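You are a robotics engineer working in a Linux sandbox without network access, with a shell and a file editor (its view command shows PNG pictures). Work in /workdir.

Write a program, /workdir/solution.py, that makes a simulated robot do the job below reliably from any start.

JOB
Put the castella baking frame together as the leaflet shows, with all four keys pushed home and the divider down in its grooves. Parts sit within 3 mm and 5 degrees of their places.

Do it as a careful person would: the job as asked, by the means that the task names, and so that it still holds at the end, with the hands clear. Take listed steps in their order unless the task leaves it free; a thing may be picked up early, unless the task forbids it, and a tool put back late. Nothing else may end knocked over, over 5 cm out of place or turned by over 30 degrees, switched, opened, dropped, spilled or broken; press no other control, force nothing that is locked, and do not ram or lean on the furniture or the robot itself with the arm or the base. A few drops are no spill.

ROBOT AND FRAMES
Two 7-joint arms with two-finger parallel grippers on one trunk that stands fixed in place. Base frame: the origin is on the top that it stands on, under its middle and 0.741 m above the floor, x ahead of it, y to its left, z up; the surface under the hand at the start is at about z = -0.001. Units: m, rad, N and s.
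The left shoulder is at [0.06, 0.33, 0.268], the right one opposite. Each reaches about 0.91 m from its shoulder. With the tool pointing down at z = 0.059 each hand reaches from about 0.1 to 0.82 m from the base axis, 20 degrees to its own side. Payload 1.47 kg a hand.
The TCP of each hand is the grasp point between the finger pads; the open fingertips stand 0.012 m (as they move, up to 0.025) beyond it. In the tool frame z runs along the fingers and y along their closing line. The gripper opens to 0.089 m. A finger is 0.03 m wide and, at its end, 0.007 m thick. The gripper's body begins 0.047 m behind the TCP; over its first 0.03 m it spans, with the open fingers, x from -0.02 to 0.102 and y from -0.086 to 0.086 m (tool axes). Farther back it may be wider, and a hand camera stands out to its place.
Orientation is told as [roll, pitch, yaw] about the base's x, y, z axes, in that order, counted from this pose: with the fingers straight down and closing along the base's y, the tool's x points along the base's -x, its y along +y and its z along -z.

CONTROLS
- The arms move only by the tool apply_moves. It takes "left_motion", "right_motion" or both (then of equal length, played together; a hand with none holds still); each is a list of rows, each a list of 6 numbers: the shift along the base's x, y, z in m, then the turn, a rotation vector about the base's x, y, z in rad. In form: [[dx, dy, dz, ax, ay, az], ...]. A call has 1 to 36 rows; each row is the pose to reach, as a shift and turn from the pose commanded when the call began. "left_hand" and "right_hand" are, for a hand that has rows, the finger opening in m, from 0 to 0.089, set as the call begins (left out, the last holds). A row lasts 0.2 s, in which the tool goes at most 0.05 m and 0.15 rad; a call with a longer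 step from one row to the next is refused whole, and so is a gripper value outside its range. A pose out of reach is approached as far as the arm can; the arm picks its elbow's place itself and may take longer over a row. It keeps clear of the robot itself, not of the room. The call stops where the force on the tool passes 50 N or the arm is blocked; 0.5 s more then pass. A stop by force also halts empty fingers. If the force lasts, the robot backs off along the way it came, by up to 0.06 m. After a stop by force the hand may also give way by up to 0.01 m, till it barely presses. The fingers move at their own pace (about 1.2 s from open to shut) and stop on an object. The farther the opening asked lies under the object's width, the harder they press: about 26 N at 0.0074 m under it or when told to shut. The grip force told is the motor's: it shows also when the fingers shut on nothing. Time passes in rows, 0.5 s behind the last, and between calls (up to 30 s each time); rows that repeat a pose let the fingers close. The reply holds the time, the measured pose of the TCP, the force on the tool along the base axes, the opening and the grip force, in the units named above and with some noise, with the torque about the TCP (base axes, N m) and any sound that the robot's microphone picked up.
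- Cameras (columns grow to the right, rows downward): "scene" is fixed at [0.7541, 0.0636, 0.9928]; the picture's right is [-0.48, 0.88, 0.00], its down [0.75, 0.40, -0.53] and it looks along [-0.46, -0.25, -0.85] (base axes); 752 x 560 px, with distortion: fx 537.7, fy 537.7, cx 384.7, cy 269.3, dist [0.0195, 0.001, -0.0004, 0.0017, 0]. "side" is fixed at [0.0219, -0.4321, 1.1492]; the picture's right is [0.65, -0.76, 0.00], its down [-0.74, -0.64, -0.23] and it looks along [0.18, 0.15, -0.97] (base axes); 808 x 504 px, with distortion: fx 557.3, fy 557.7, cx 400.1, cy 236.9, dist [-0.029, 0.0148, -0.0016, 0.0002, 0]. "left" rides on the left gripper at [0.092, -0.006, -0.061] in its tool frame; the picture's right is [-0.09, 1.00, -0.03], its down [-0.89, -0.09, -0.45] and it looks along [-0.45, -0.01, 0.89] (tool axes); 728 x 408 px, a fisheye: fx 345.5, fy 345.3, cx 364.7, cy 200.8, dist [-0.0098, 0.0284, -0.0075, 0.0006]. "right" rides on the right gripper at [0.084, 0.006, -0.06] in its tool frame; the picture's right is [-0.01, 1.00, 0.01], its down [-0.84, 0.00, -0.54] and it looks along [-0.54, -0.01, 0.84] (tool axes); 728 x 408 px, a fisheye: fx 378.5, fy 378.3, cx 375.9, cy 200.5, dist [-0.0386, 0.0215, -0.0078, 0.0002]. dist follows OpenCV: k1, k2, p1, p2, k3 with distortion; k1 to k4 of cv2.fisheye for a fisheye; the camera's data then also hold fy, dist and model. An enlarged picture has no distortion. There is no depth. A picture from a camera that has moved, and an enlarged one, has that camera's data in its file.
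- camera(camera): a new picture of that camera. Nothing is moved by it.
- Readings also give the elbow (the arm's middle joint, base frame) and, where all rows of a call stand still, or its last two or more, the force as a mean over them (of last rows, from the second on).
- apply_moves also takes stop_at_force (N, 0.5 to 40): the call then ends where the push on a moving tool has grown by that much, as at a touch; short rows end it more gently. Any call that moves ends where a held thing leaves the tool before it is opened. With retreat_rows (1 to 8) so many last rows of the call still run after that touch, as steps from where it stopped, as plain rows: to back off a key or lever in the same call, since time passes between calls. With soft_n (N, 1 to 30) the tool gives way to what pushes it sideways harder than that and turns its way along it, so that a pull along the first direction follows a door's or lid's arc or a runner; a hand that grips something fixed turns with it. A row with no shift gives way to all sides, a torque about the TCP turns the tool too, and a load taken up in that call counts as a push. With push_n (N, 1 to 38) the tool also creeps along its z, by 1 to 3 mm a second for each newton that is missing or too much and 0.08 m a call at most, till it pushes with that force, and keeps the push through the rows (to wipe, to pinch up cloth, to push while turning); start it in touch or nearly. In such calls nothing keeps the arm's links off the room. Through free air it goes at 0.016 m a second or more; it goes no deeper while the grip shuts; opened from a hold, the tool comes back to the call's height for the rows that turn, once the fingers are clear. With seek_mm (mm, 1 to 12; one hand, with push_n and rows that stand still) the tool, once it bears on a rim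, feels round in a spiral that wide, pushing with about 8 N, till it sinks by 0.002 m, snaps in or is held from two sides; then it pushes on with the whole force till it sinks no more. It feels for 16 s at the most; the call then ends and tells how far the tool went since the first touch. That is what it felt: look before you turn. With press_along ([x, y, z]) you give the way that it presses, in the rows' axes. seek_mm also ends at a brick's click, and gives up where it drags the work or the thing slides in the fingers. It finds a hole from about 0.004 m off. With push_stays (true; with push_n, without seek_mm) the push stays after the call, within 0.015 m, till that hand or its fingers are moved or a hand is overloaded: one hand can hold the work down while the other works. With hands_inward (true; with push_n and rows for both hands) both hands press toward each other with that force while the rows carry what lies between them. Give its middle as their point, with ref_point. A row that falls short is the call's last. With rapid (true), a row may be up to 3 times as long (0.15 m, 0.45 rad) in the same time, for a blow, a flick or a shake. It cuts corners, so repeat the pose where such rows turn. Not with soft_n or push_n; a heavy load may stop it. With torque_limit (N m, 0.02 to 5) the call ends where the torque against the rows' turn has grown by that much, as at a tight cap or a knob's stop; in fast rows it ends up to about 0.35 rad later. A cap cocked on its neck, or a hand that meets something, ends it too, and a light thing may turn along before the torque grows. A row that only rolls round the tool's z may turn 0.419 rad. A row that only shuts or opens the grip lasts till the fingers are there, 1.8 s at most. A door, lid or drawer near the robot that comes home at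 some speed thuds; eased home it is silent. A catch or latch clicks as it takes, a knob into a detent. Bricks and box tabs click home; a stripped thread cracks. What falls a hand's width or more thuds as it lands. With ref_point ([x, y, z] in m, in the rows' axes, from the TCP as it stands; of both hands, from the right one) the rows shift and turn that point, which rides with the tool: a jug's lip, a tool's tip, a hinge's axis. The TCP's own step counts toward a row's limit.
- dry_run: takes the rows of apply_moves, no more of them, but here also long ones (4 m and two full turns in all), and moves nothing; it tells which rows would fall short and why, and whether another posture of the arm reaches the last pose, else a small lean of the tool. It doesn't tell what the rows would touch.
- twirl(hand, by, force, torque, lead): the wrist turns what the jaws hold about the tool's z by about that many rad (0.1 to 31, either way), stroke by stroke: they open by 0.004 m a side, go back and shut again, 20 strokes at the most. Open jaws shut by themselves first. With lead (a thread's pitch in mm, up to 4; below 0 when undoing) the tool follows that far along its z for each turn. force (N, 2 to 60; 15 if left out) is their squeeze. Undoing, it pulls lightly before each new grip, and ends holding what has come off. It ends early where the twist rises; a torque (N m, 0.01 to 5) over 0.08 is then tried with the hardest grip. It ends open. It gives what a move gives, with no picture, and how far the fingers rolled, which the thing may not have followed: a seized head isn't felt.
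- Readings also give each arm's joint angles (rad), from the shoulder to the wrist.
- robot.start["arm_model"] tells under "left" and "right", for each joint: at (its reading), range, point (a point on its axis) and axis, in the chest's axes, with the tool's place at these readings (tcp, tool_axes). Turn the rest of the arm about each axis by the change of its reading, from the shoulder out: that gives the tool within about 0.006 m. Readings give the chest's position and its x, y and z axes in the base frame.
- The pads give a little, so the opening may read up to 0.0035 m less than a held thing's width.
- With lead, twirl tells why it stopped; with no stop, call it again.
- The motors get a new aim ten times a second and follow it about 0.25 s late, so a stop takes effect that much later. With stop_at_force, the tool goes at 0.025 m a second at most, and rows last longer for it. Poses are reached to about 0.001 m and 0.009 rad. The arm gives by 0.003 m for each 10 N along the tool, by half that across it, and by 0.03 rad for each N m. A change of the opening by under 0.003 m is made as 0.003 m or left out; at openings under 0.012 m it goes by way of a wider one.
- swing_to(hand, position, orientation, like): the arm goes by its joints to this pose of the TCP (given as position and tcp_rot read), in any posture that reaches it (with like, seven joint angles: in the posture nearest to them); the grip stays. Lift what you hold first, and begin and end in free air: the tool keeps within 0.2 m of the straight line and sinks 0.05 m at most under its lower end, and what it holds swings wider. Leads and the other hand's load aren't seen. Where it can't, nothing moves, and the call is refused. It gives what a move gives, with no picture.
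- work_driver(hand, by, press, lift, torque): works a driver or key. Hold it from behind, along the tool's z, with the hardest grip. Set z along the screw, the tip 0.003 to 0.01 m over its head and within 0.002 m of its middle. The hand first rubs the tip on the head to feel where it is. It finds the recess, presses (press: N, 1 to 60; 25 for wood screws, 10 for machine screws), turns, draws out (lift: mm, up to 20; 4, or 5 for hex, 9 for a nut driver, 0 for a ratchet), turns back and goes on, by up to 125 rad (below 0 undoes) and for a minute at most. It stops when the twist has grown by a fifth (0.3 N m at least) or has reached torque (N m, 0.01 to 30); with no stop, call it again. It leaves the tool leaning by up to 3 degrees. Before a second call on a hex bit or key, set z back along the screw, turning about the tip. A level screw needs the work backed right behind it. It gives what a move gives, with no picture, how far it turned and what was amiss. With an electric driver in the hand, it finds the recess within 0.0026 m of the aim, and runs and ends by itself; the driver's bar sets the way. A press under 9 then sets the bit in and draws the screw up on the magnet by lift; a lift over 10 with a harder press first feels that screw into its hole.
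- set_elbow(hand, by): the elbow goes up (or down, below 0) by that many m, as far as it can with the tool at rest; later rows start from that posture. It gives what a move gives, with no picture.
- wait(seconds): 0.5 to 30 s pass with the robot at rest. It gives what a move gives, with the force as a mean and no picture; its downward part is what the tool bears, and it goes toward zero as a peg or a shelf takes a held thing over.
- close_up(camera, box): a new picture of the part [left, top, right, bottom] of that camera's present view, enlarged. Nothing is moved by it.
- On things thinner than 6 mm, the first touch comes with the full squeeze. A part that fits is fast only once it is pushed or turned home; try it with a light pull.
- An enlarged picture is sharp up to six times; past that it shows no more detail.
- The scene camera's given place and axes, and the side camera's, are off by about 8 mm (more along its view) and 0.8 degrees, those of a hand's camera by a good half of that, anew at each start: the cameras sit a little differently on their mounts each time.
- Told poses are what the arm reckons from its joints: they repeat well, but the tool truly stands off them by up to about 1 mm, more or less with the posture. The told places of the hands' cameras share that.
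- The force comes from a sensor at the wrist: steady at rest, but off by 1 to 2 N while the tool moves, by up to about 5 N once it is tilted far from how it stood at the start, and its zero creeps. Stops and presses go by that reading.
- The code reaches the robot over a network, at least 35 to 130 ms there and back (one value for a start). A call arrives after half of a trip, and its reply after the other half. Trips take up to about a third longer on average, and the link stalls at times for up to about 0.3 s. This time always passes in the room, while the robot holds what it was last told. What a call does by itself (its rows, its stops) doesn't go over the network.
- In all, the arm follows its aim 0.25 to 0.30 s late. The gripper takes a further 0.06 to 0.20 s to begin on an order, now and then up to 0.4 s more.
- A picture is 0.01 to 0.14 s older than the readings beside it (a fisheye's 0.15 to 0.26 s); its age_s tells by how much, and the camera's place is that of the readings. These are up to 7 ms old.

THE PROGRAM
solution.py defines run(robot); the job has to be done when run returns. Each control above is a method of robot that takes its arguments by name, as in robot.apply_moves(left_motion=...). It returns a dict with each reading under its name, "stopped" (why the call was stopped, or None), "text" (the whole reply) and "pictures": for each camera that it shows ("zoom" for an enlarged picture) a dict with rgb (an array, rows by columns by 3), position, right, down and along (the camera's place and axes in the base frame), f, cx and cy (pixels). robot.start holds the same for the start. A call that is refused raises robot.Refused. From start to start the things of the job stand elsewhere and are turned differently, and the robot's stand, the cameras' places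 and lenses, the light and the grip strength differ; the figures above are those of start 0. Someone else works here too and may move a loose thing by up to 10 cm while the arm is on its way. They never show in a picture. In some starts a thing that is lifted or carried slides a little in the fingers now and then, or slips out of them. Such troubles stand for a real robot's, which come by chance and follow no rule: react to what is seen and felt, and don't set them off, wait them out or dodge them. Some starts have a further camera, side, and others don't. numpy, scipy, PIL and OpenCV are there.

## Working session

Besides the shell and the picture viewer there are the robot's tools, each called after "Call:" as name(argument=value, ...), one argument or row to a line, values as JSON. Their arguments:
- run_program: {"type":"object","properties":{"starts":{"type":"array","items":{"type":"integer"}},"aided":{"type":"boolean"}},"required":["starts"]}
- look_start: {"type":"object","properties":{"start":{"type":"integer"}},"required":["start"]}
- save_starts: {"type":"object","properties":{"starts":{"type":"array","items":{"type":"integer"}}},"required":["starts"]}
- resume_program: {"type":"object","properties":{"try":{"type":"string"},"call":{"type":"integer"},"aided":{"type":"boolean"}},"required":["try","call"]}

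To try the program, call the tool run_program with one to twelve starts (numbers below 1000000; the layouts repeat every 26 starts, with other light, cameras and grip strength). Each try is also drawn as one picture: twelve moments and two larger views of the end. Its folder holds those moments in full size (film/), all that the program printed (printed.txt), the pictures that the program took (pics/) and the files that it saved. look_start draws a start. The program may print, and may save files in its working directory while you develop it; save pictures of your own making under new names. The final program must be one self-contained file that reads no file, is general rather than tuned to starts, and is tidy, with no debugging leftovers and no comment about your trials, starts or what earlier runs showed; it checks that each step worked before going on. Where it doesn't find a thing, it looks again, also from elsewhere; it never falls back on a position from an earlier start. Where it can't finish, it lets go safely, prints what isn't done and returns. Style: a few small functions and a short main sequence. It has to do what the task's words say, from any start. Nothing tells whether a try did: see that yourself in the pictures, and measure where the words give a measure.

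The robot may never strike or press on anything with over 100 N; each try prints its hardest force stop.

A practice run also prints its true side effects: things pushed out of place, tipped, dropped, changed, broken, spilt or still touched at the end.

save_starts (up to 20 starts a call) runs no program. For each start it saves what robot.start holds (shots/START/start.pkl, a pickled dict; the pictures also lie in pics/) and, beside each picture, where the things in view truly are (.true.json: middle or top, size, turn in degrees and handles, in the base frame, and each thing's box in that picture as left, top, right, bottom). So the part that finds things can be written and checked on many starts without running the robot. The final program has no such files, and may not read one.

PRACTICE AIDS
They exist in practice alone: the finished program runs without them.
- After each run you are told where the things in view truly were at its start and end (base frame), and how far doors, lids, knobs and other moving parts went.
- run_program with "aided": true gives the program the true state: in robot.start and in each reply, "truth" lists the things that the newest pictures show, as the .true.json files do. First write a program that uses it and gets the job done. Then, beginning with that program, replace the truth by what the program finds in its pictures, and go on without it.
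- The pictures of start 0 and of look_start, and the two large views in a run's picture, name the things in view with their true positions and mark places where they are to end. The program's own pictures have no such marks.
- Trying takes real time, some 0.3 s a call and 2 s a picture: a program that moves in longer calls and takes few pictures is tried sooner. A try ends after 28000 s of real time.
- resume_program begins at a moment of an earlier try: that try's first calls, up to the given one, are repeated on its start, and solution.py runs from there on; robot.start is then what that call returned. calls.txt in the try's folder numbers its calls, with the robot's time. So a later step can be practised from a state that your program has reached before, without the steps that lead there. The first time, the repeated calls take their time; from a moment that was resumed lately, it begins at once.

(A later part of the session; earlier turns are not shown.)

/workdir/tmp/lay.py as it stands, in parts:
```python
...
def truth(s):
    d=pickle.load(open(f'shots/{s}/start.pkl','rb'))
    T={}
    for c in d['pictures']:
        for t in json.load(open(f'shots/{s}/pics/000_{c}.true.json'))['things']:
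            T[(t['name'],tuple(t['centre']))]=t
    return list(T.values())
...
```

```bash
cd /workdir; python3 - <<'E'
import json,glob
seen=set()
for f in sorted(glob.glob('shots/*/pics/*.true.json')):
    for t in json.load(open(f))['things']:
        k=(t['name'],tuple(t))
        if k not in seen: seen.add(k); print(f,t)
E
sed -i "s/            T\[(t\['name'\],tuple(t\['centre'\]))\]=t/            if 'size' in t: T[(t['name'],tuple(t['centre']))]=t/" tmp/lay.py; python3 tmp/lay.py
```

```text
shots/0/pics/000_left.true.json {'name': 'long frame side', 'centre': [0.353, -0.108, 0.045], 'size': [0.259, 0.018, 0.069], 'yaw': -5.0, 'tilt': 0, 'foot_top_z': [0.01, 0.079], 'box': [285, 43, 326, 253]}
shots/0/pics/000_left.true.json {'name': 'short frame end', 'centre': [0.318, -0.405, 0.045], 'size': [0.018, 0.202, 0.069], 'yaw': 75.0, 'tilt': 0, 'foot_top_z': [0.01, 0.079], 'box': [86, 79, 140, 220]}
shots/0/pics/000_left.true.json {'name': 'loaf divider', 'centre': [0.298, -0.482, 0.045], 'size': [0.01, 0.118, 0.069], 'yaw': 95.0, 'tilt': 0, 'foot_top_z': [0.01, 0.079], 'box': [41, 105, 101, 195]}
shots/0/pics/000_left.true.json {'name': 'frame key', 'centre': [0.233, -0.57, 0.059], 'size': [0.014, 0.022, 0.083], 'yaw': -91.0, 'tilt': 0, 'foot_top_z': [0.017, 0.1], 'box': [1, 116, 30, 141]}
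shots/0/pics/000_left.true.json {'name': 'key holder', 'centre': [0.317, -0.571, 0.034], 'size': [0.059, 0.24, 0.047], 'yaw': -91.0, 'tilt': 0, 'foot_top_z': [0.01, 0.057], 'box': [10, 82, 99, 236]}
shots/0/pics/000_left.true.json {'name': 'green prep board', 'centre': [0.338, -0.206, 0.005], 'size': [0.9, 0.327, 0.011], 'yaw': -96.0, 'tilt': 0, 'foot_top_z': [-0.001, 0.01], 'box': [-1, 23, 580, 238]}
shots/1/pics/000_left.true.json {'name': 'leaflet', 'centre': [0.527, -0.336, 0.133], 'size': [0.42, 0.193, 0.265], 'yaw': 178.0, 'tilt': 0, 'foot_top_z': [0.0, 0.265], 'box': [-48, 80, 223, 467]}
shots/11/pics/000_left.true.json {'name': 'bag sealer power button', 'centre': [0.383, -0.81, 0.134], 'handles': [[0.379, -0.809, 0.134]], 'moves': 'slides', 'axis': [0.98, -0.18, 0.0], 'now': -0.0, 'shut_open': [0.0, 0.004]}
shots/11/pics/000_right.true.json {'name': 'frame key', 'centre': [0.19, -0.019, 0.057], 'size': [0.014, 0.023, 0.087], 'yaw': -12.0, 'tilt': 0, 'foot_top_z': [0.013, 0.101]}
shots/11/pics/000_right.true.json {'name': 'bag sealer power button', 'centre': [0.383, -0.81, 0.134], 'handles': [[0.379, -0.809, 0.134]], 'moves': 'slides', 'axis': [0.98, -0.18, 0.0], 'now': -0.0, 'shut_open': [0.0, 0.004], 'box': [-26, 45, 1, 73]}
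shots/3/pics/000_side.true.json {'name': 'short frame end', 'centre': [0.31, 0.389, 0.04], 'size': [0.018, 0.202, 0.069], 'yaw': 108.0, 'tilt': 0, 'foot_top_z': [0.006, 0.074]}
shots/8/pics/000_left.true.json {'name': 'open biscuit bag', 'centre': [0.191, -0.69, 0.113], 'size': [0.076, 0.131, 0.022], 'yaw': -128.0, 'tilt': 0, 'foot_top_z': [0.102, 0.124]}
shots/8/pics/000_right.true.json {'name': 'open biscuit bag', 'centre': [0.191, -0.69, 0.113], 'size': [0.076, 0.131, 0.022], 'yaw': -128.0, 'tilt': 0, 'foot_top_z': [0.102, 0.124], 'box': [-38, -146, 81, 17]}
0 11 [0.259, 0.018, 0.069] [0.018, 0.202, 0.069] [0.01, 0.118, 0.069] [0.014, 0.022, 0.083] [0.9, 0.327, 0.011] [-0.001, 0.01] []
1 12 [0.252, 0.017, 0.067] [0.017, 0.197, 0.067] [0.01, 0.116, 0.067] [0.013, 0.021, 0.081] [0.865, 0.35, 0.012] [0.0, 0.012] [3]
2 12 [0.251, 0.017, 0.066] [0.017, 0.196, 0.066] [0.009, 0.115, 0.066] [0.013, 0.021, 0.081] [0.848, 0.33, 0.011] [-0.009, 0.002] [1, 3]
3 12 [0.259, 0.018, 0.069] [0.018, 0.202, 0.069] [0.01, 0.119, 0.069] [0.014, 0.022, 0.083] [0.86, 0.333, 0.012] [-0.006, 0.006] []
4 12 [0.266, 0.018, 0.071] [0.018, 0.208, 0.071] [0.01, 0.122, 0.071] [0.014, 0.022, 0.086] [0.844, 0.329, 0.011] [-0.007, 0.005] []
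5 12 [0.249, 0.017, 0.066] [0.017, 0.194, 0.066] [0.009, 0.114, 0.066] [0.013, 0.021, 0.08] [0.836, 0.324, 0.011] [-0.01, 0.001] []
6 11 [0.269, 0.018, 0.071] [0.018, 0.21, 0.071] [0.01, 0.123, 0.071] [0.014, 0.022, 0.087] [0.841, 0.342, 0.012] [-0.007, 0.005] []
7 11 [0.25, 0.017, 0.066] [0.017, 0.195, 0.066] [0.009, 0.114, 0.066] [0.013, 0.021, 0.08] [0.875, 0.323, 0.012] [-0.009, 0.003] []
8 {'name': 'open biscuit bag', 'centre': [0.191, -0.69, 0.113], 'size': [0.076, 0.131, 0.022], 'yaw': -128.0, 'tilt': 0, 'foot_top_z': [0.102, 0.124]}
8 13 [0.28, 0.019, 0.074] [0.019, 0.218, 0.074] [0.011, 0.128, 0.074] [0.015, 0.023, 0.09] [0.877, 0.336, 0.012] [-0.008, 0.004] [1, 4]
9 12 [0.26, 0.018, 0.069] [0.018, 0.203, 0.069] [0.01, 0.119, 0.069] [0.014, 0.022, 0.084] [0.868, 0.33, 0.012] [-0.001, 0.011] [1]
10 12 [0.271, 0.018, 0.072] [0.018, 0.211, 0.072] [0.01, 0.124, 0.072] [0.014, 0.023, 0.087] [0.86, 0.346, 0.012] [-0.007, 0.005] []
11 12 [0.271, 0.018, 0.072] [0.018, 0.211, 0.072] [0.01, 0.124, 0.072] [0.014, 0.023, 0.087] [0.872, 0.346, 0.012] [-0.006, 0.006] [1]
12 12 [0.249, 0.017, 0.066] [0.017, 0.195, 0.066] [0.009, 0.114, 0.066] [0.013, 0.021, 0.08] [0.898, 0.335, 0.012] [0.0, 0.012] []
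13 12 [0.282, 0.019, 0.075] [0.019, 0.22, 0.075] [0.011, 0.129, 0.075] [0.015, 0.024, 0.091] [0.872, 0.347, 0.012] [-0.007, 0.004] []
14 12 [0.257, 0.017, 0.068] [0.017, 0.2, 0.068] [0.01, 0.117, 0.068] [0.014, 0.021, 0.083] [0.837, 0.338, 0.011] [-0.005, 0.006] []
15 12 [0.285, 0.019, 0.076] [0.019, 0.223, 0.076] [0.011, 0.13, 0.076] [0.015, 0.024, 0.092] [0.847, 0.33, 0.012] [-0.009, 0.003] []
16 12 [0.247, 0.017, 0.066] [0.017, 0.193, 0.066] [0.009, 0.113, 0.066] [0.013, 0.021, 0.08] [0.87, 0.323, 0.011] [-0.008, 0.004] [5, 2, 4]
17 12 [0.283, 0.019, 0.075] [0.019, 0.221, 0.075] [0.011, 0.13, 0.075] [0.015, 0.024, 0.091] [0.877, 0.339, 0.011] [-0.003, 0.008] []
18 12 [0.262, 0.018, 0.07] [0.018, 0.205, 0.07] [0.01, 0.12, 0.07] [0.014, 0.022, 0.085] [0.886, 0.338, 0.011] [-0.004, 0.008] []
19 12 [0.259, 0.018, 0.069] [0.018, 0.202, 0.069] [0.01, 0.118, 0.069] [0.014, 0.022, 0.083] [0.88, 0.34, 0.012] [-0.004, 0.008] []
20 12 [0.245, 0.017, 0.065] [0.017, 0.191, 0.065] [0.009, 0.112, 0.065] [0.013, 0.02, 0.079] [0.833, 0.34, 0.011] [-0.001, 0.01] [4]
21 12 [0.281, 0.019, 0.075] [0.019, 0.22, 0.075] [0.011, 0.129, 0.075] [0.015, 0.023, 0.091] [0.849, 0.325, 0.012] [-0.007, 0.005] []
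22 12 [0.265, 0.018, 0.07] [0.018, 0.207, 0.07] [0.01, 0.121, 0.07] [0.014, 0.022, 0.085] [0.893, 0.329, 0.011] [-0.001, 0.01] [1, 2]
23 12 [0.285, 0.019, 0.076] [0.019, 0.223, 0.076] [0.011, 0.131, 0.076] [0.015, 0.024, 0.092] [0.885, 0.334, 0.012] [-0.007, 0.005] []
24 12 [0.273, 0.019, 0.072] [0.019, 0.213, 0.072] [0.01, 0.125, 0.072] [0.014, 0.023, 0.088] [0.888, 0.33, 0.011] [-0.001, 0.01] []
25 12 [0.268, 0.018, 0.071] [0.018, 0.209, 0.071] [0.01, 0.123, 0.071] [0.014, 0.022, 0.086] [0.859, 0.342, 0.011] [-0.003, 0.008] []
```

View /workdir/tmp/lay.png

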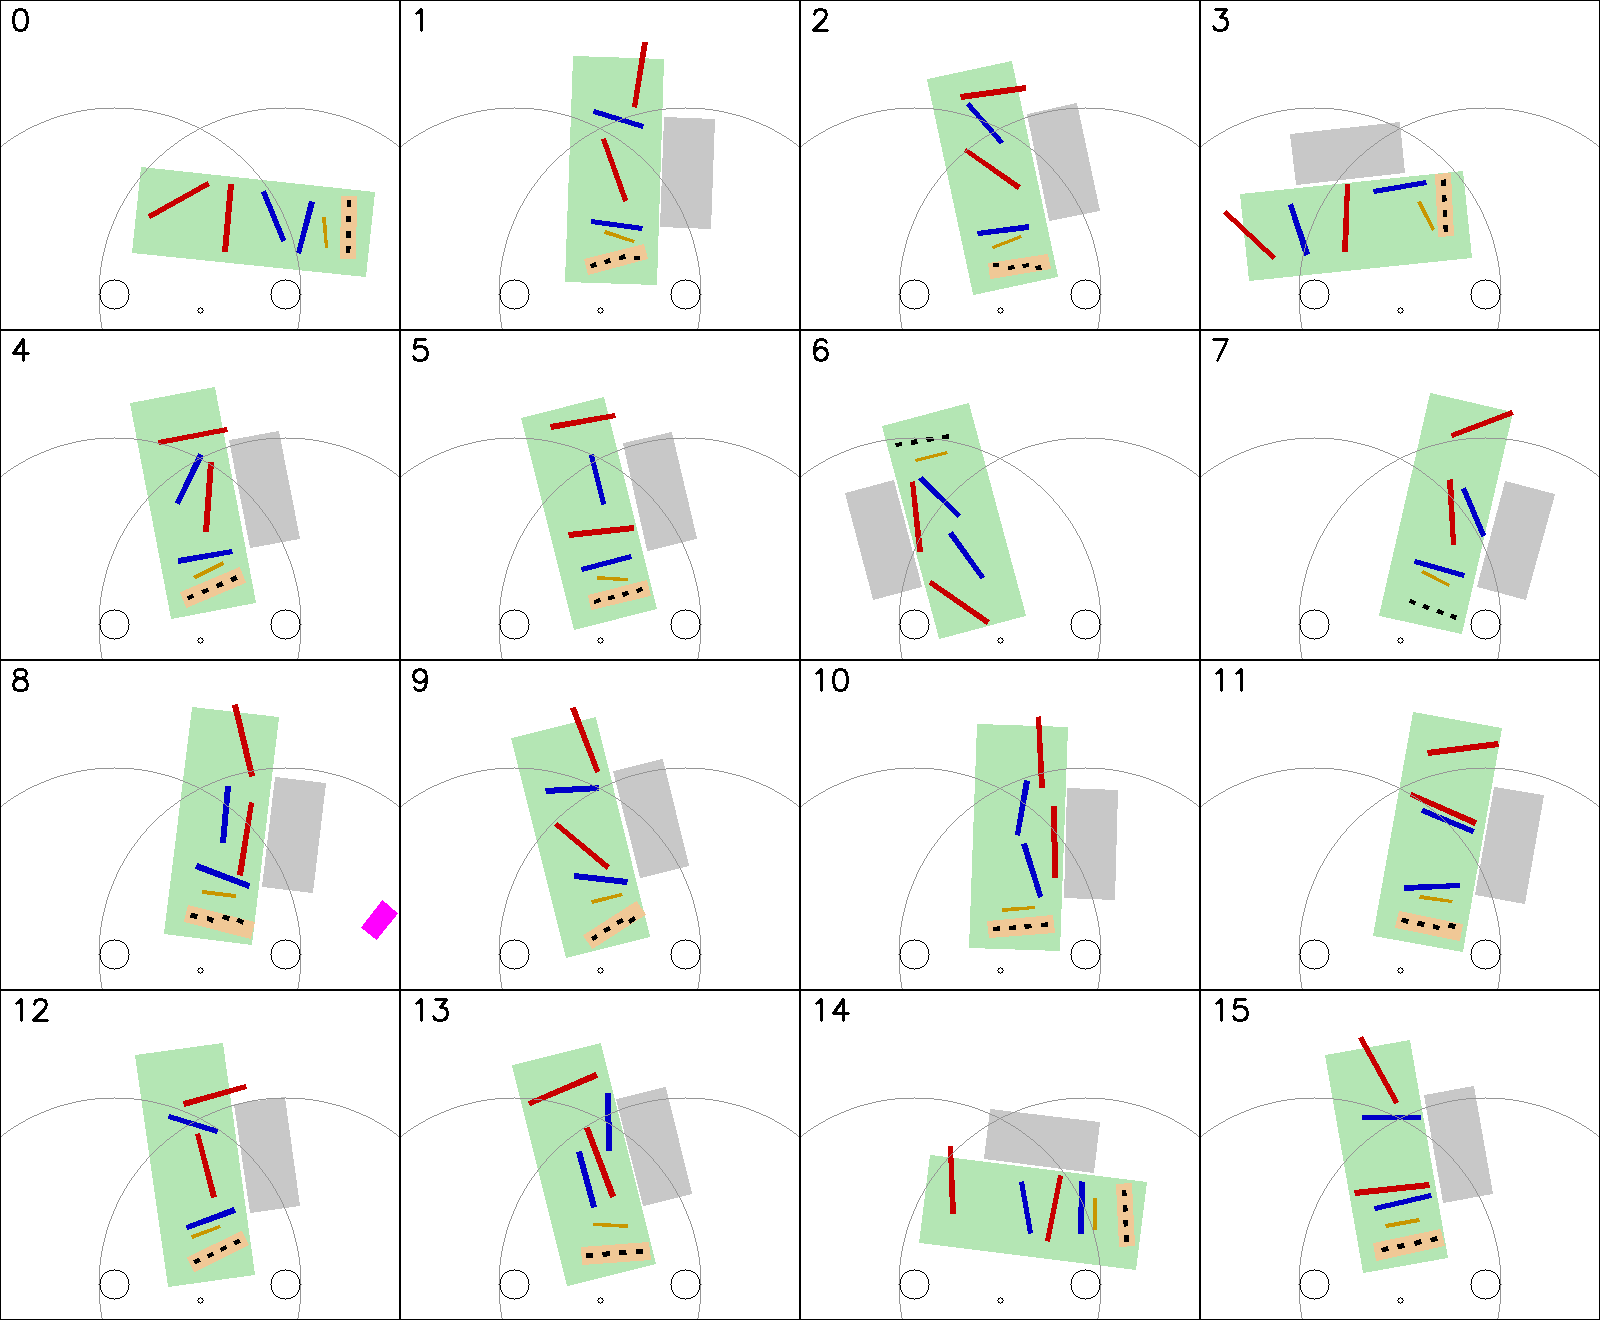

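View /workdir/tmp/lay2.png

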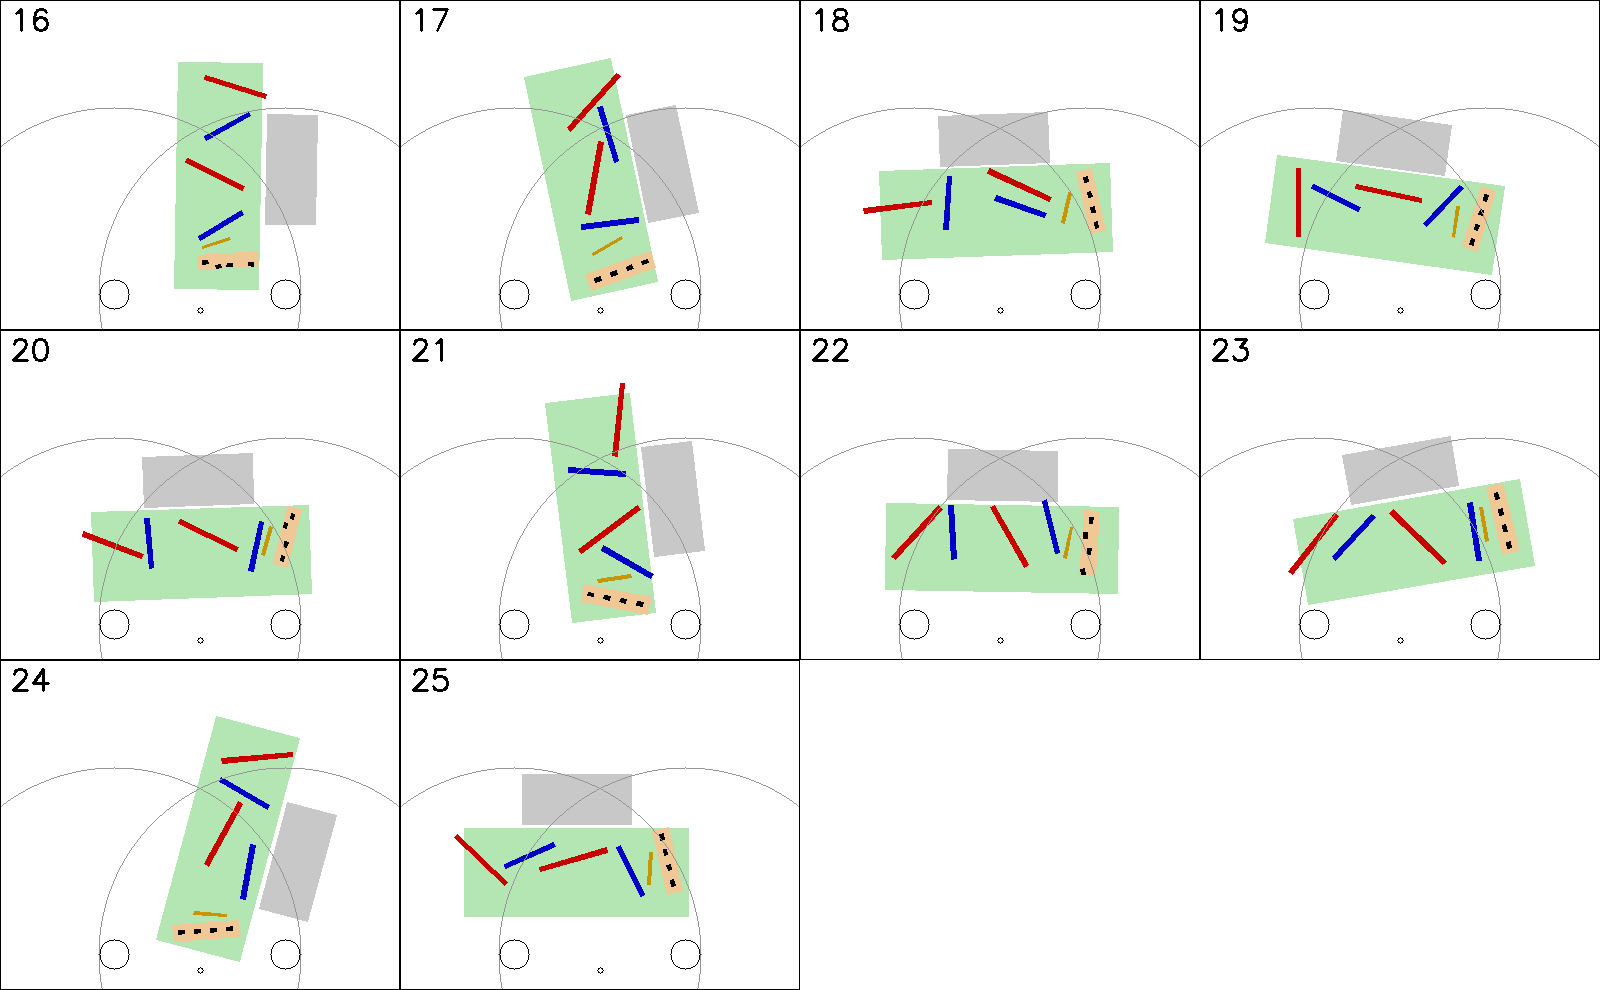

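```bash
cd /workdir; cat > solution.py <<'E'
import numpy as np, json, time, os, sys
def run(robot):
    print(sys.version, os.getcwd())
    print([a for a in dir(robot) if not a.startswith('_')])
    s=robot.start
    print(s.keys())
    print(s['truth'])
    r=robot.camera(camera='scene')
    print(r.keys(), r['text'])
    T=r['truth']
    print(T)
    r=robot.close_up(camera='scene',box=[130,80,430,370]); print(r['text']); print({k:v for k,v in r['pictures']['zoom'].items() if k!='rgb'}, r['pictures']['zoom']['rgb'].shape)
    r=robot.close_up(camera='scene',box=[250,170,420,320])
    r=robot.close_up(camera='scene',box=[440,170,620,310])
    r=robot.close_up(camera='scene',box=[60,340,380,540])
    r=robot.close_up(camera='right',box=[300,0,560,150]); print(r['text']); print({k:v for k,v in r['pictures']['zoom'].items() if k!='rgb'}, r['pictures']['zoom']['rgb'].shape)
    r=robot.apply_moves(right_motion=[[0,0,0.01,0,0,0]]); print(r['text']); print(r.keys(), r['pictures'].keys())
    r=robot.dry_run(right_motion=[[0.5,0,-0.3,0,0,0],[0.6,0,-0.3,0,0,0]]); print(r)
E
```

```text
(no output)
```

Call:
run_program(
  starts=[1],
  aided=true,
)

```text
start 1: the program ran to its end; ended at 2 s after 8 calls; force stops 0; side effects: none; picture: runs/003_start1/film.png
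truly, at the start (base frame, m): long frame side middle [0.539, -0.056, 0.045], turned -160.0 degrees; short frame end middle [0.327, -0.065, 0.045], turned -8.0 degrees; long frame side middle [0.904, -0.153, 0.045], turned -9.0 degrees; loaf divider middle [0.282, -0.075, 0.045], turned 162.0 degrees; frame key middle [0.2, -0.142, 0.059], turned 2.0 degrees; frame key middle [0.203, -0.085, 0.059], turned 15.0 degrees; short frame end middle [0.734, -0.07, 0.045], turned -17.0 degrees; frame key middle [0.188, -0.03, 0.059], turned 15.0 degrees; frame key middle [0.172, 0.025, 0.059], turned 15.0 degrees; leaflet middle [0.527, -0.336, 0.133], turned 178.0 degrees; key holder middle [0.196, -0.061, 0.035], turned 15.0 degrees; green prep board middle [0.537, -0.056, 0.006], turned 178.0 degrees
truly, at the end (base frame, m): long frame side middle [0.539, -0.056, 0.045], turned -160.0 degrees; short frame end middle [0.327, -0.065, 0.045], turned -8.0 degrees; long frame side middle [0.904, -0.153, 0.045], turned -9.0 degrees; loaf divider middle [0.282, -0.075, 0.045], turned 162.0 degrees; frame key middle [0.2, -0.142, 0.059], turned 2.0 degrees; frame key middle [0.203, -0.085, 0.059], turned 15.0 degrees; short frame end middle [0.734, -0.07, 0.045], turned -17.0 degrees; frame key middle [0.188, -0.03, 0.059], turned 15.0 degrees; frame key middle [0.172, 0.025, 0.059], turned 15.0 degrees; leaflet middle [0.527, -0.336, 0.133], turned 178.0 degrees; key holder middle [0.196, -0.061, 0.035], turned 15.0 degrees; green prep board middle [0.537, -0.056, 0.006], turned 178.0 degrees
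'left_position', 'left_tcp_rot', 'left_ft_force', 'left_wrist_torque', 'left_grip_width', 'left_gripper_force', 'left_joint angles', 'left_elbow', 'right_position', 'right_tcp_rot', 'right_ft_force', 'right_wrist_torque', 'right_grip_width', 'right_gripper_force', 'right_joint angles', 'right_elbow', "right joints allow a turn about the tool's z of", 'chest position', 'chest axes', 'truth', 'pictures']) dict_keys([])
{'stopped': None, 'text': 'right hand would fall short: row 1, 2 (row 1: the arm is stretched; short by 0.105 m and 0.0 rad; no clear posture reaches the last pose from here)', 'right hand would fall short': 'row 1, 2 (row 1: the arm is stretched; short by 0.105 m and 0.0 rad; no clear posture reaches the last pose from here)', 'truth': [{'name': 'long frame side', 'centre': [0.539, -0.056, 0.045], 'size': [0.252, 0.017, 0.067], 'yaw': -160.0, 'tilt': 0, 'foot_top_z': [0.012, 0.079]}, {'name': 'short frame end', 'centre': [0.327, -0.065, 0.045], 'size': [0.017, 0.197, 0.067], 'yaw': -8.0, 'tilt': 0, 'foot_top_z': [0.012, 0.079]}, {'name': 'long frame side', 'centre': [0.904, -0.153, 0.045], 'size': [0.252, 0.017, 0.067], 'yaw': -9.0, 'tilt': 0, 'foot_top_z': [0.012, 0.079]}, {'name': 'loaf divider', 'centre': [0.282, -0.075, 0.045], 'size': [0.01, 0.116, 0.067], 'yaw': 162.0, 'tilt': 0, 'foot_top_z': [0.012, 0.079]}, {'name': 'frame key', 'centre': [0.2, -0.142, 0.059], 'size': [0.013, 0.021, 0.081], 'yaw': 2.0, 'tilt': 3, 'foot_top_z': [0.018, 0.1]}, {'name': 'frame key', 'centre': [0.203, -0.085, 0.059], 'size': [0.013, 0.021, 0.081], 'yaw': 15.0, 'tilt': 0, 'foot_top_z': [0.019, 0.1]}, {'name': 'short frame end', 'centre': [0.734, -0.07, 0.045], 'size': [0.017, 0.197, 0.067], 'yaw': -17.0, 'tilt': 0, 'foot_top_z': [0.012, 0.079]}, {'name': 'frame key', 'centre':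 [0.188, -0.03, 0.059], 'size': [0.013, 0.021, 0.081], 'yaw': 15.0, 'tilt': 0, 'foot_top_z': [0.019, 0.1]}, {'name': 'frame key', 'centre': [0.172, 0.025, 0.059], 'size': [0.013, 0.021, 0.081], 'yaw': 15.0, 'tilt': 0, 'foot_top_z': [0.019, 0.1]}, {'name': 'leaflet', 'centre': [0.527, -0.336, 0.133], 'size': [0.42, 0.193, 0.265], 'yaw': 178.0, 'tilt': 0, 'foot_top_z': [0.0, 0.265]}, {'name': 'key holder', 'centre': [0.196, -0.061, 0.035], 'size': [0.057, 0.234, 0.046], 'yaw': 15.0, 'tilt': 0, 'foot_top_z': [0.012, 0.058]}, {'name': 'green prep board', 'centre': [0.537, -0.056, 0.006], 'size': [0.865, 0.35, 0.012], 'yaw': 178.0, 'tilt': 0, 'foot_top_z': [0.0, 0.012]}], 'pictures': {}}
```

```bash
cd /workdir/runs/003_start1; ls -R . | head -60; cut -c1-420 printed.txt; cat calls.txt
```

```text
.:
calls.txt
film
film.png
pics
printed.txt
solution.py

./film:
00_0s.png
01_0s.png
02_0s.png
03_0s.png
04_0s.png
05_0s.png
06_0s.png
07_0s.png
08_0s.png
09_2s.png
10_2s.png
11_2s.png

./pics:
000_left.json
000_left.png
000_right.json
000_right.png
000_scene.json
000_scene.png
000_side.json
000_side.png
001_scene.json
001_scene.png
002_zoom.json
002_zoom.png
003_zoom.json
003_zoom.png
004_zoom.json
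004_zoom.png
005_zoom.json
005_zoom.png
006_zoom.json
006_zoom.png
3.13.15 (main, Aug  5 2026, 12:25:43) [GCC 15.3.0] /workdir/runs/003_start1
['Refused', 'start']
dict_keys(['stopped', 'text', 't', 'left_position', 'left_tcp_rot', 'left_ft_force', 'left_wrist_torque', 'left_grip_width', 'left_gripper_force', 'left_joint angles', 'left_elbow', 'right_position', 'right_tcp_rot', 'right_ft_force', 'right_wrist_torque', 'right_grip_width', 'right_gripper_force', 'right_joint angles', 'right_elbow', 'chest position', 'chest axes', 'truth', 'pictures', 'arm_model'])
[{'name': 'long frame side', 'centre': [0.539, -0.056, 0.045], 'size': [0.252, 0.017, 0.067], 'yaw': -160.0, 'tilt': 0, 'foot_top_z': [0.012, 0.079]}, {'name': 'short frame end', 'centre': [0.327, -0.065, 0.045], 'size': [0.017, 0.197, 0.067], 'yaw': -8.0, 'tilt': 0, 'foot_top_z': [0.012, 0.079]}, {'name': 'long frame side', 'centre': [0.904, -0.153, 0.045], 'size': [0.252, 0.017, 0.067], 'yaw': -9.0, 'tilt': 0, 'foo
dict_keys(['stopped', 'text', 'taken', 'truth', 'pictures']) taken
[{'name': 'long frame side', 'centre': [0.539, -0.056, 0.045], 'size': [0.252, 0.017, 0.067], 'yaw': -160.0, 'tilt': 0, 'foot_top_z': [0.012, 0.079]}, {'name': 'short frame end', 'centre': [0.327, -0.065, 0.045], 'size': [0.017, 0.197, 0.067], 'yaw': -8.0, 'tilt': 0, 'foot_top_z': [0.012, 0.079]}, {'name': 'long frame side', 'centre': [0.904, -0.153, 0.045], 'size': [0.252, 0.017, 0.067], 'yaw': -9.0, 'tilt': 0, 'foo
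1.94 times; it has an f, cx and cy of its own
{'position': array([1.1621, 0.3965, 0.8105]), 'right': array([-0.6644,  0.7474,  0.    ]), 'down': array([ 0.4786,  0.4254, -0.7681]), 'along': array([-0.5741, -0.5103, -0.6403]), 'f': 1389.2, 'cx': 556.4, 'cy': 375.7, 'age_s': 0.043} (561, 752, 3)
2.19 times; it has an f, cx and cy of its own
{'position': array([ 0.2577, -0.1699,  0.4181]), 'right': array([0.0397, 0.9947, 0.095 ]), 'down': array([ 0.8862, -0.0789,  0.4566]), 'along': array([ 0.4617,  0.0661, -0.8846]), 'f': 777.8, 'cx': 137.8, 'cy': 716.6, 'age_s': 0.194} (728, 728, 3)
t: 1.7
left_position: [0.3857, 0.0676, 0.329]
left_tcp_rot: [0.0, 0.0, 0.0]
left_ft_force: [0.0, 0.0, 0.1]
left_wrist_torque: [-0.01, 0.0, 0.0]
left_grip_width: 0.0887
left_gripper_force: 0.1
left_joint angles: [0.632, -0.206, 0.042, 1.97, 0.009, 1.379, -2.471]
left_elbow: [0.0521, 0.3329, 0.5661]
right_position: [0.3505, -0.1742, 0.3651]
right_tcp_rot: [0.0, 0.0, 0.002]
right_ft_force: [-0.1, -0.1, -0.3]
right_wrist_torque: [0.01, -0.01, -0.01]
right_grip_width: 0.0887
right_gripper_force: 0.1
right_joint angles: [1.066, -0.552, -0.407, 2.105, -0.209, 1.552, -2.424]
right_elbow: [0.024, -0.4388, 0.543]
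right joints allow a turn about the tool's z of: [6.283, -1.745]
chest position: [-0.0, -0.0, 0.2681]
chest axes: [[1.0, 0.0, 0.0], [0.0, 1.0, 0.0], [0.0, 0.0, 1.0]]
dict_keys(['stopped', 'text', 't', 'left_position', 'left_tcp_rot', 'left_ft_force', 'left_wrist_torque', 'left_grip_width', 'left_gripper_force', 'left_joint angles', 'left_elbow', 'right_position', 'right_tcp_rot', 'right_ft_force', 'right_wrist_torque', 'right_grip_width', 'right_gripper_force', 'right_joint angles', 'right_elbow', "right joints allow a turn about the tool's z of", 'chest position', 'chest axes', 
{'stopped': None, 'text': 'right hand would fall short: row 1, 2 (row 1: the arm is stretched; short by 0.105 m and 0.0 rad; no clear posture reaches the last pose from here)', 'right hand would fall short': 'row 1, 2 (row 1: the arm is stretched; short by 0.105 m and 0.0 rad; no clear posture reaches the last pose from here)', 'truth': [{'name': 'long frame side', 'centre': [0.539, -0.056, 0.045], 'size': [0.252, 0.
1 0.2 s camera
2 0.4 s close_up
3 0.5 s close_up
4 0.6 s close_up
5 0.7 s close_up
6 0.8 s close_up
7 1.7 s apply_moves
8 1.8 s dry_run
```

```bash
cd /workdir; cat > tmp/tile.py <<'E'
import sys,cv2,numpy as np
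out=sys.argv[1]; n=int(sys.argv[2]); W=int(sys.argv[3])
ims=[]
for f in sys.argv[4:]:
    im=cv2.imread(f); im=cv2.resize(im,(W,int(W*im.shape[0]/im.shape[1])),interpolation=cv2.INTER_AREA if W<im.shape[1] else cv2.INTER_CUBIC)
    cv2.putText(im,'/'.join(f.split('/')[-3:])[-40:],(5,15),0,.5,(0,255,255),1); ims.append(im)
rows=[]
for i in range(0,len(ims),n):
    r=ims[i:i+n]; H=max(a.shape[0] for a in r)
    c=np.zeros((H,W*n,3),np.uint8)
    for j,a in enumerate(r): c[:a.shape[0],j*W:(j+1)*W]=a
    rows.append(c)
cv2.imwrite(out,np.vstack(rows))
E
python3 tmp/tile.py tmp/a.jpg 2 750 runs/003_start1/pics/00[2-5]_zoom.png
```

```text
(no output)
```

View /workdir/tmp/a.jpg

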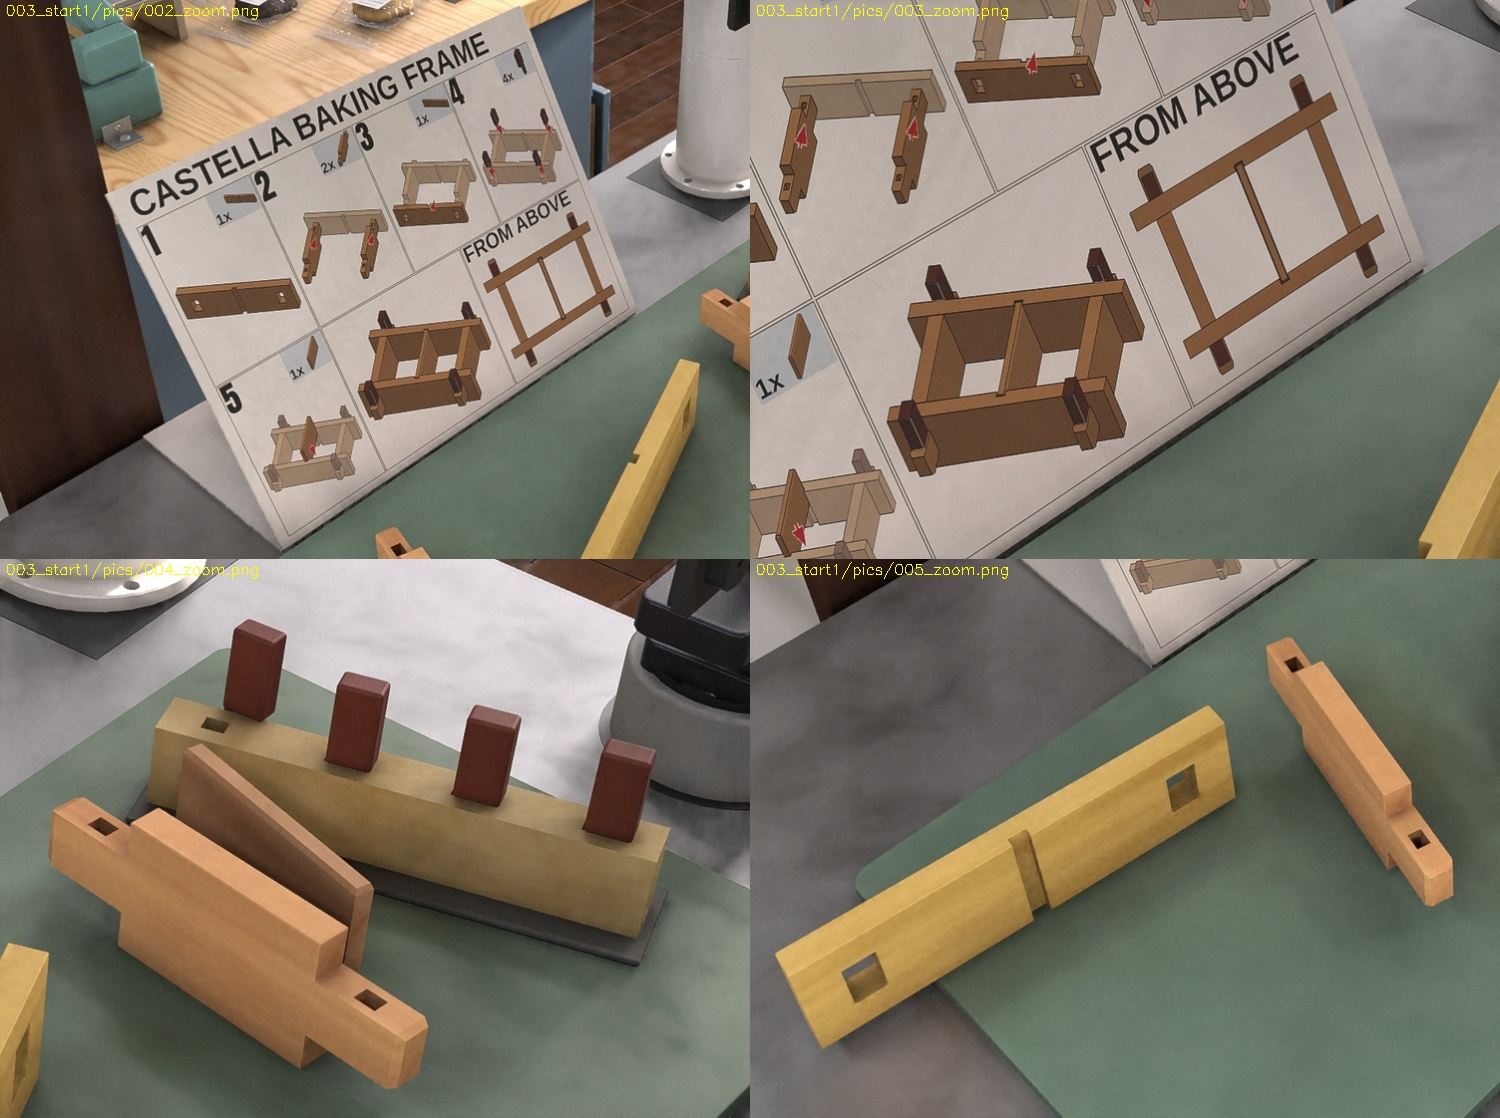

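```bash
cd /workdir; mkdir -p dev; cat > dev/x_base.py <<'E'
import numpy as np, json, time, pickle, cv2
from scipy.spatial.transform import Rotation as Rot
np.set_printoptions(precision=4,suppress=True,linewidth=160)
R0=np.diag([-1.,1,-1])
def Rz(a): return Rot.from_euler('z',a).as_matrix()
def down(yaw,pitch=0,roll=0): return Rz(yaw)@Rot.from_euler('xy',[roll,pitch]).as_matrix()@R0
class B:
    def __init__(s,robot):
        s.r=robot; s.last=robot.start; s.truth=robot.start.get('truth'); s.shots=[]
    def up(s,r):
        if 'left_position' in r: s.last=r
        if r.get('truth'): s.truth=r['truth']
        return r
    def pose(s,h):
        return np.array(s.last[h+'_position']),Rot.from_euler('xyz',s.last[h+'_tcp_rot']).as_matrix()@R0
    def go(s,h,p,R=None,grip=None,step=0.045,astep=0.14,hold=0,**kw):
        p0,Ra=s.pose(h)
        R=Ra if R is None else R
        d=np.array(p)-p0; w=Rot.from_matrix(R@Ra.T).as_rotvec()
        return s.rel(h,d,w,grip,step,astep,hold,**kw)
    def rel(s,h,d,w=(0,0,0),grip=None,step=0.045,astep=0.14,hold=0,**kw):
        d=np.array(d,float);w=np.array(w,float)
        n=min(36-hold,int(max(1,np.ceil(np.linalg.norm(d)/step),np.ceil(np.linalg.norm(w)/astep))))
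        rows=[np.r_[d*k/n,w*k/n].tolist() for k in range(1,n+1)]; rows+=[rows[-1]]*hold
        a={h+'_motion':rows}
        if grip is not None: a[h+'_hand']=float(grip)
        r=s.up(s.r.apply_moves(**a,**kw))
        if r['stopped']: print('STOP',r['stopped'])
        return r
    def grip(s,h,w): return s.rel(h,(0,0,0),grip=w)
    def say(s,tag,h):
        l=s.last
        known=('stopped','text','t','truth','pictures','chest position','chest axes')
        ex={k:v for k,v in l.items() if k not in known and not k.startswith(('left_','right_')) and 'joints allow' not in k}
        print(tag,l['t'],h,l[h+'_position'],l[h+'_tcp_rot'],'F',l[h+'_ft_force'],'T',l[h+'_wrist_torque'],'w',l[h+'_grip_width'],l[h+'_gripper_force'],ex)
    def cam(s,c):
        r=s.up(s.r.camera(camera=c)); p=r['pictures'][c]; s.shots.append(dict(p,cam=c,state={k:v for k,v in s.last.items() if k not in('pictures','truth')},truth=r.get('truth'))); return p
    def zoom(s,c,box):
        r=s.up(s.r.close_up(camera=c,box=[int(b) for b in box])); p=r['pictures']['zoom']; s.shots.append(dict(p,cam=c,state={k:v for k,v in s.last.items() if k not in('pictures','truth')},truth=r.get('truth'))); return p
    def zoom_at(s,c,pic,P,half):
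        u=proj(pic,np.array([P]))[0]; H,W=pic['rgb'].shape[:2]
        k=half/np.linalg.norm(np.array(P)-pic['position'])*pic['f']
        try: return s.zoom(c,[max(0,u[0]-k),max(0,u[1]-k),min(W,u[0]+k),min(H,u[1]+k)])
        except s.r.Refused as e: print('refused',e)
    def things(s,n): return [t for t in s.truth if t['name']==n]
    def save(s): pickle.dump(s.shots,open('shots.pkl','wb'))
def proj(c,P):
    q=(P-c['position'])@np.array([c['right'],c['down'],c['along']]).T
    m=c.get('model'); 
    if m=='fisheye':
        r=np.hypot(q[:,0],q[:,1])+1e-12; t=np.arctan2(r,q[:,2]); k=c['dist']; td=t*(1+k[0]*t**2+k[1]*t**4+k[2]*t**6+k[3]*t**8); x=q[:,0]/r*td;y=q[:,1]/r*td
    else:
        x=q[:,0]/q[:,2];y=q[:,1]/q[:,2]
        if m=='radial':
            k=c['dist'];r=x*x+y*y;g=1+k[0]*r+k[1]*r*r+k[4]*r**3
            x,y=x*g+2*k[2]*x*y+k[3]*(r+2*x*x),y*g+k[2]*(r+2*y*y)+2*k[3]*x*y
    return np.c_[c['f']*x+c['cx'],c.get('fy',c['f'])*y+c['cy']]
def mount(b,h):
    p,R=b.pose(h); c=b.r.start['pictures'][h]
    return R.T@(c['position']-p),R.T@np.array([c['right'],c['down'],c['along']]).T
def look(b,h,M,P,dist,yaw,pitch=0):
    R=down(yaw,pitch); b.go(h,np.array(P)-dist*R@M[1][:,2]-R@M[0],R,hold=1)
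    return b.cam(h)
E
cat > dev/x1.py <<'E'
def run(robot):
    b=B(robot); M={h:mount(b,h) for h in('left','right')}
    print(M)
    for t in b.truth: print(t)
    L=sorted(b.things('long frame side'),key=lambda t:t['centre'][1]); S=sorted(b.things('short frame end'),key=lambda t:t['centre'][1]); K=sorted(b.things('frame key'),key=lambda t:t['centre'][0]); D=b.things('loaf divider')[0]
    b.go('right',[0.35,-0.4,0.3])
    c=np.array(S[1]['centre']); a=np.radians(S[1]['yaw']+90); u=np.array([np.cos(a),np.sin(a),0])
    for yaw,pitch in((0,0.4),(-1.2,0),(0.9,-0.3)):
        p=look(b,'left',M['left'],c,0.24,yaw,pitch)
        b.zoom_at('left',p,c+u*0.08,0.04); b.zoom_at('left',p,c-u*0.08,0.04)
    c=np.array(L[0]['centre']); a=np.radians(L[0]['yaw']); u=np.array([np.cos(a),np.sin(a),0])
    for yaw,pitch in((0,0.4),(-0.2,-0.5)):
        p=look(b,'left',M['left'],c,0.24,yaw,pitch)
        b.zoom_at('left',p,c+u*0.10,0.045); b.zoom_at('left',p,c,0.045)
    k=K[1]; a=np.radians(k['yaw']+90); a=(a+np.pi/2)%np.pi-np.pi/2
    top=np.r_[k['centre'][:2],k['foot_top_z'][1]]
    b.go('right',top+[0,0,0.08],down(a),grip=0.04); p=b.cam('right'); b.zoom_at('right',p,np.array(D['centre']),0.07)
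    b.go('right',top+[0,0,0.002],down(a)); b.say('at','right')
    b.grip('right',0); b.say('grip','right'); b.cam('right')
    b.rel('right',[0,0,0.01],hold=2); b.say('lift','right')
    b.rel('right',[0,0,0.12],hold=2); b.say('lift','right'); p=b.cam('right'); b.zoom('right',[290,230,450,400])
    b.go('right',[0.3,-0.1,0.25],down(0))
    P=np.array([0.3,-0.1,0.20])
    p=look(b,'left',M['left'],P,0.3,-1.57,-0.9)
    b.zoom_at('left',p,P,0.05)
    b.go('right',[0.3,-0.1,0.25],down(1.57));  b.zoom_at('left',p,P,0.05)
    b.zoom_at('left',p,P+[0,0,0.1],0.16)
    b.grip('right',0); b.go('right',[0.3,-0.1,0.25],down(0)); b.zoom_at('left',p,P+[0,0,0.1],0.16)
    b.save()
E
cat dev/x_base.py dev/x1.py > solution.py
```

```text
(no output)
```

Call:
run_program(
  starts=[19],
  aided=true,
)

```text
start 19: the program ran to its end; ended at 38 s after 41 calls; force stops 0; side effects: castella key is still touched; picture: runs/004_start19/film.png
truly, at the start (base frame, m): long frame side middle [0.448, 0.044, 0.042], turned 78.0 degrees; short frame end middle [0.4, -0.166, 0.042], turned 46.0 degrees; long frame side middle [0.414, 0.391, 0.042], turned 180.0 degrees; loaf divider middle [0.339, -0.214, 0.042], turned 82.0 degrees; frame key middle [0.431, -0.33, 0.056], turned 73.0 degrees; frame key middle [0.375, -0.313, 0.056], turned 73.0 degrees; short frame end middle [0.432, 0.247, 0.042], turned -26.0 degrees; frame key middle [0.318, -0.295, 0.056], turned 73.0 degrees; frame key middle [0.262, -0.278, 0.056], turned 73.0 degrees; green prep board middle [0.366, 0.059, 0.002], turned -98.0 degrees; key holder middle [0.35, -0.305, 0.031], turned 73.0 degrees; leaflet middle [0.643, 0.022, 0.129], turned -98.0 degrees
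truly, at the end (base frame, m): long frame side middle [0.448, 0.044, 0.042], turned 78.0 degrees; short frame end middle [0.4, -0.166, 0.042], turned 46.0 degrees; long frame side middle [0.414, 0.391, 0.042], turned 180.0 degrees; loaf divider middle [0.339, -0.214, 0.042], turned 82.0 degrees; frame key middle [0.431, -0.33, 0.056], turned 73.0 degrees; frame key middle [0.375, -0.313, 0.056], turned 73.0 degrees; short frame end middle [0.432, 0.247, 0.042], turned -26.0 degrees; frame key middle [0.301, -0.1, 0.204], turned 90.0 degrees; frame key middle [0.262, -0.278, 0.056], turned 73.0 degrees; green prep board middle [0.366, 0.059, 0.002], turned -98.0 degrees; key holder middle [0.35, -0.305, 0.031], turned 73.0 degrees; leaflet middle [0.643, 0.022, 0.129], turned -98.0 degrees
([ 0.0921, -0.0004, -0.065 ]), array([[-0.0919, -0.8493, -0.5199],
       [ 0.9945, -0.1045, -0.0051],
       [-0.05  , -0.5175,  0.8542]])), 'right': (array([ 0.0863, -0.005 , -0.0659]), array([[-0.065 , -0.86  , -0.5061],
       [ 0.9978, -0.0645, -0.0185],
       [-0.0168, -0.5061,  0.8623]]))}
{'name': 'long frame side', 'centre': [0.448, 0.044, 0.042], 'size': [0.259, 0.018, 0.069], 'yaw': 78.0, 'tilt': 0, 'foot_top_z': [0.008, 0.076]}
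{'name': 'short frame end', 'centre': [0.4, -0.166, 0.042], 'size': [0.018, 0.202, 0.069], 'yaw': 46.0, 'tilt': 0, 'foot_top_z': [0.008, 0.076]}
{'name': 'long frame side', 'centre': [0.414, 0.391, 0.042], 'size': [0.259, 0.018, 0.069], 'yaw': 180.0, 'tilt': 0, 'foot_top_z': [0.008, 0.076]}
{'name': 'loaf divider', 'centre': [0.339, -0.214, 0.042], 'size': [0.01, 0.118, 0.069], 'yaw': 82.0, 'tilt': 0, 'foot_top_z': [0.008, 0.076]}
{'name': 'frame key', 'centre': [0.431, -0.33, 0.056], 'size': [0.014, 0.022, 0.083], 'yaw': 73.0, 'tilt': 0, 'foot_top_z': [0.015, 0.098]}
{'name': 'frame key', 'centre': [0.375, -0.313, 0.056], 'size': [0.014, 0.022, 0.083], 'yaw': 73.0, 'tilt': 0, 'foot_top_z': [0.015, 0.098]}
{'name': 'short frame end', 'centre': [0.432, 0.247, 0.042], 'size': [0.018, 0.202, 0.069], 'yaw': -26.0, 'tilt': 0, 'foot_top_z': [0.008, 0.076]}
{'name': 'frame key', 'centre': [0.318, -0.295, 0.056], 'size': [0.014, 0.022, 0.083], 'yaw': 73.0, 'tilt': 0, 'foot_top_z': [0.015, 0.098]}
{'name': 'frame key', 'centre': [0.262, -0.278, 0.056], 'size': [0.014, 0.022, 0.083], 'yaw': 73.0, 'tilt': 0, 'foot_top_z': [0.015, 0.098]}
{'name': 'green prep board', 'centre': [0.366, 0.059, 0.002], 'size': [0.88, 0.34, 0.012], 'yaw': -98.0, 'tilt': 0, 'foot_top_z': [-0.004, 0.008]}
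{'name': 'key holder', 'centre': [0.35, -0.305, 0.031], 'size': [0.059, 0.24, 0.047], 'yaw': 73.0, 'tilt': 0, 'foot_top_z': [0.008, 0.055]}
{'name': 'leaflet', 'centre': [0.643, 0.022, 0.129], 'size': [0.42, 0.193, 0.265], 'yaw': -98.0, 'tilt': 0, 'foot_top_z': [-0.004, 0.261]}
at 22.1 right [0.3169, -0.2949, 0.0996] [-0.002, 0.003, -0.299] F [-0.3, 0.1, -0.1] T [-0.01, -0.05, 0.0] w 0.0396 0.1 {}
grip 23.5 right [0.3173, -0.2949, 0.0999] [0.0, 0.002, -0.299] F [-0.2, 0.1, 0.0] T [-0.02, -0.03, 0.01] w 0.0135 28.0 {}
lift 24.8 right [0.3183, -0.2951, 0.1103] [0.0, 0.002, -0.299] F [-0.3, -0.1, -0.1] T [0.02, 0.0, 0.0] w 0.0135 27.9 {}
lift 26.4 right [0.3181, -0.2949, 0.2303] [0.0, 0.002, -0.299] F [-0.2, 0.1, -0.2] T [0.0, -0.03, 0.0] w 0.0135 28.2 {}
```

```bash
cd /workdir; ls runs/004_start19/pics/*.png | tr '\n' ' ' | sed 's#runs/004_start19/pics/##g'; cd runs/004_start19/pics; python3 /workdir/tmp/tile.py /workdir/tmp/a.jpg 4 480 001*.png 002*.png 005*.png 008*.png 011*.png 012*.png 014*.png 019*.png 021*.png 022*.png 023*.png 024*.png
```

```text
000_left.png 000_right.png 000_scene.png 000_side.png 003_left.png 004_zoom.png 005_zoom.png 008_left.png 009_zoom.png 010_zoom.png 012_left.png 013_zoom.png 014_zoom.png 017_left.png 018_zoom.png 019_zoom.png 021_left.png 022_zoom.png 023_zoom.png 025_right.png 026_zoom.png 030_right.png 033_right.png 034_zoom.png 038_left.png 039_zoom.png 042_zoom.png 043_zoom.png 046_zoom.png [ WARN:0@0.008] global loadsave.cpp:275 findDecoder imread_('001*.png'): can't open/read file: check file path/integrity
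Traceback (most recent call last):
  File "/workdir/tmp/tile.py", line 5, in <module>
    im=cv2.imread(f); im=cv2.resize(im,(W,int(W*im.shape[0]/im.shape[1])),interpolation=cv2.INTER_AREA if W<im.shape[1] else cv2.INTER_CUBIC)
                                                ^^^^^^^^
AttributeError: 'NoneType' object has no attribute 'shape'
```

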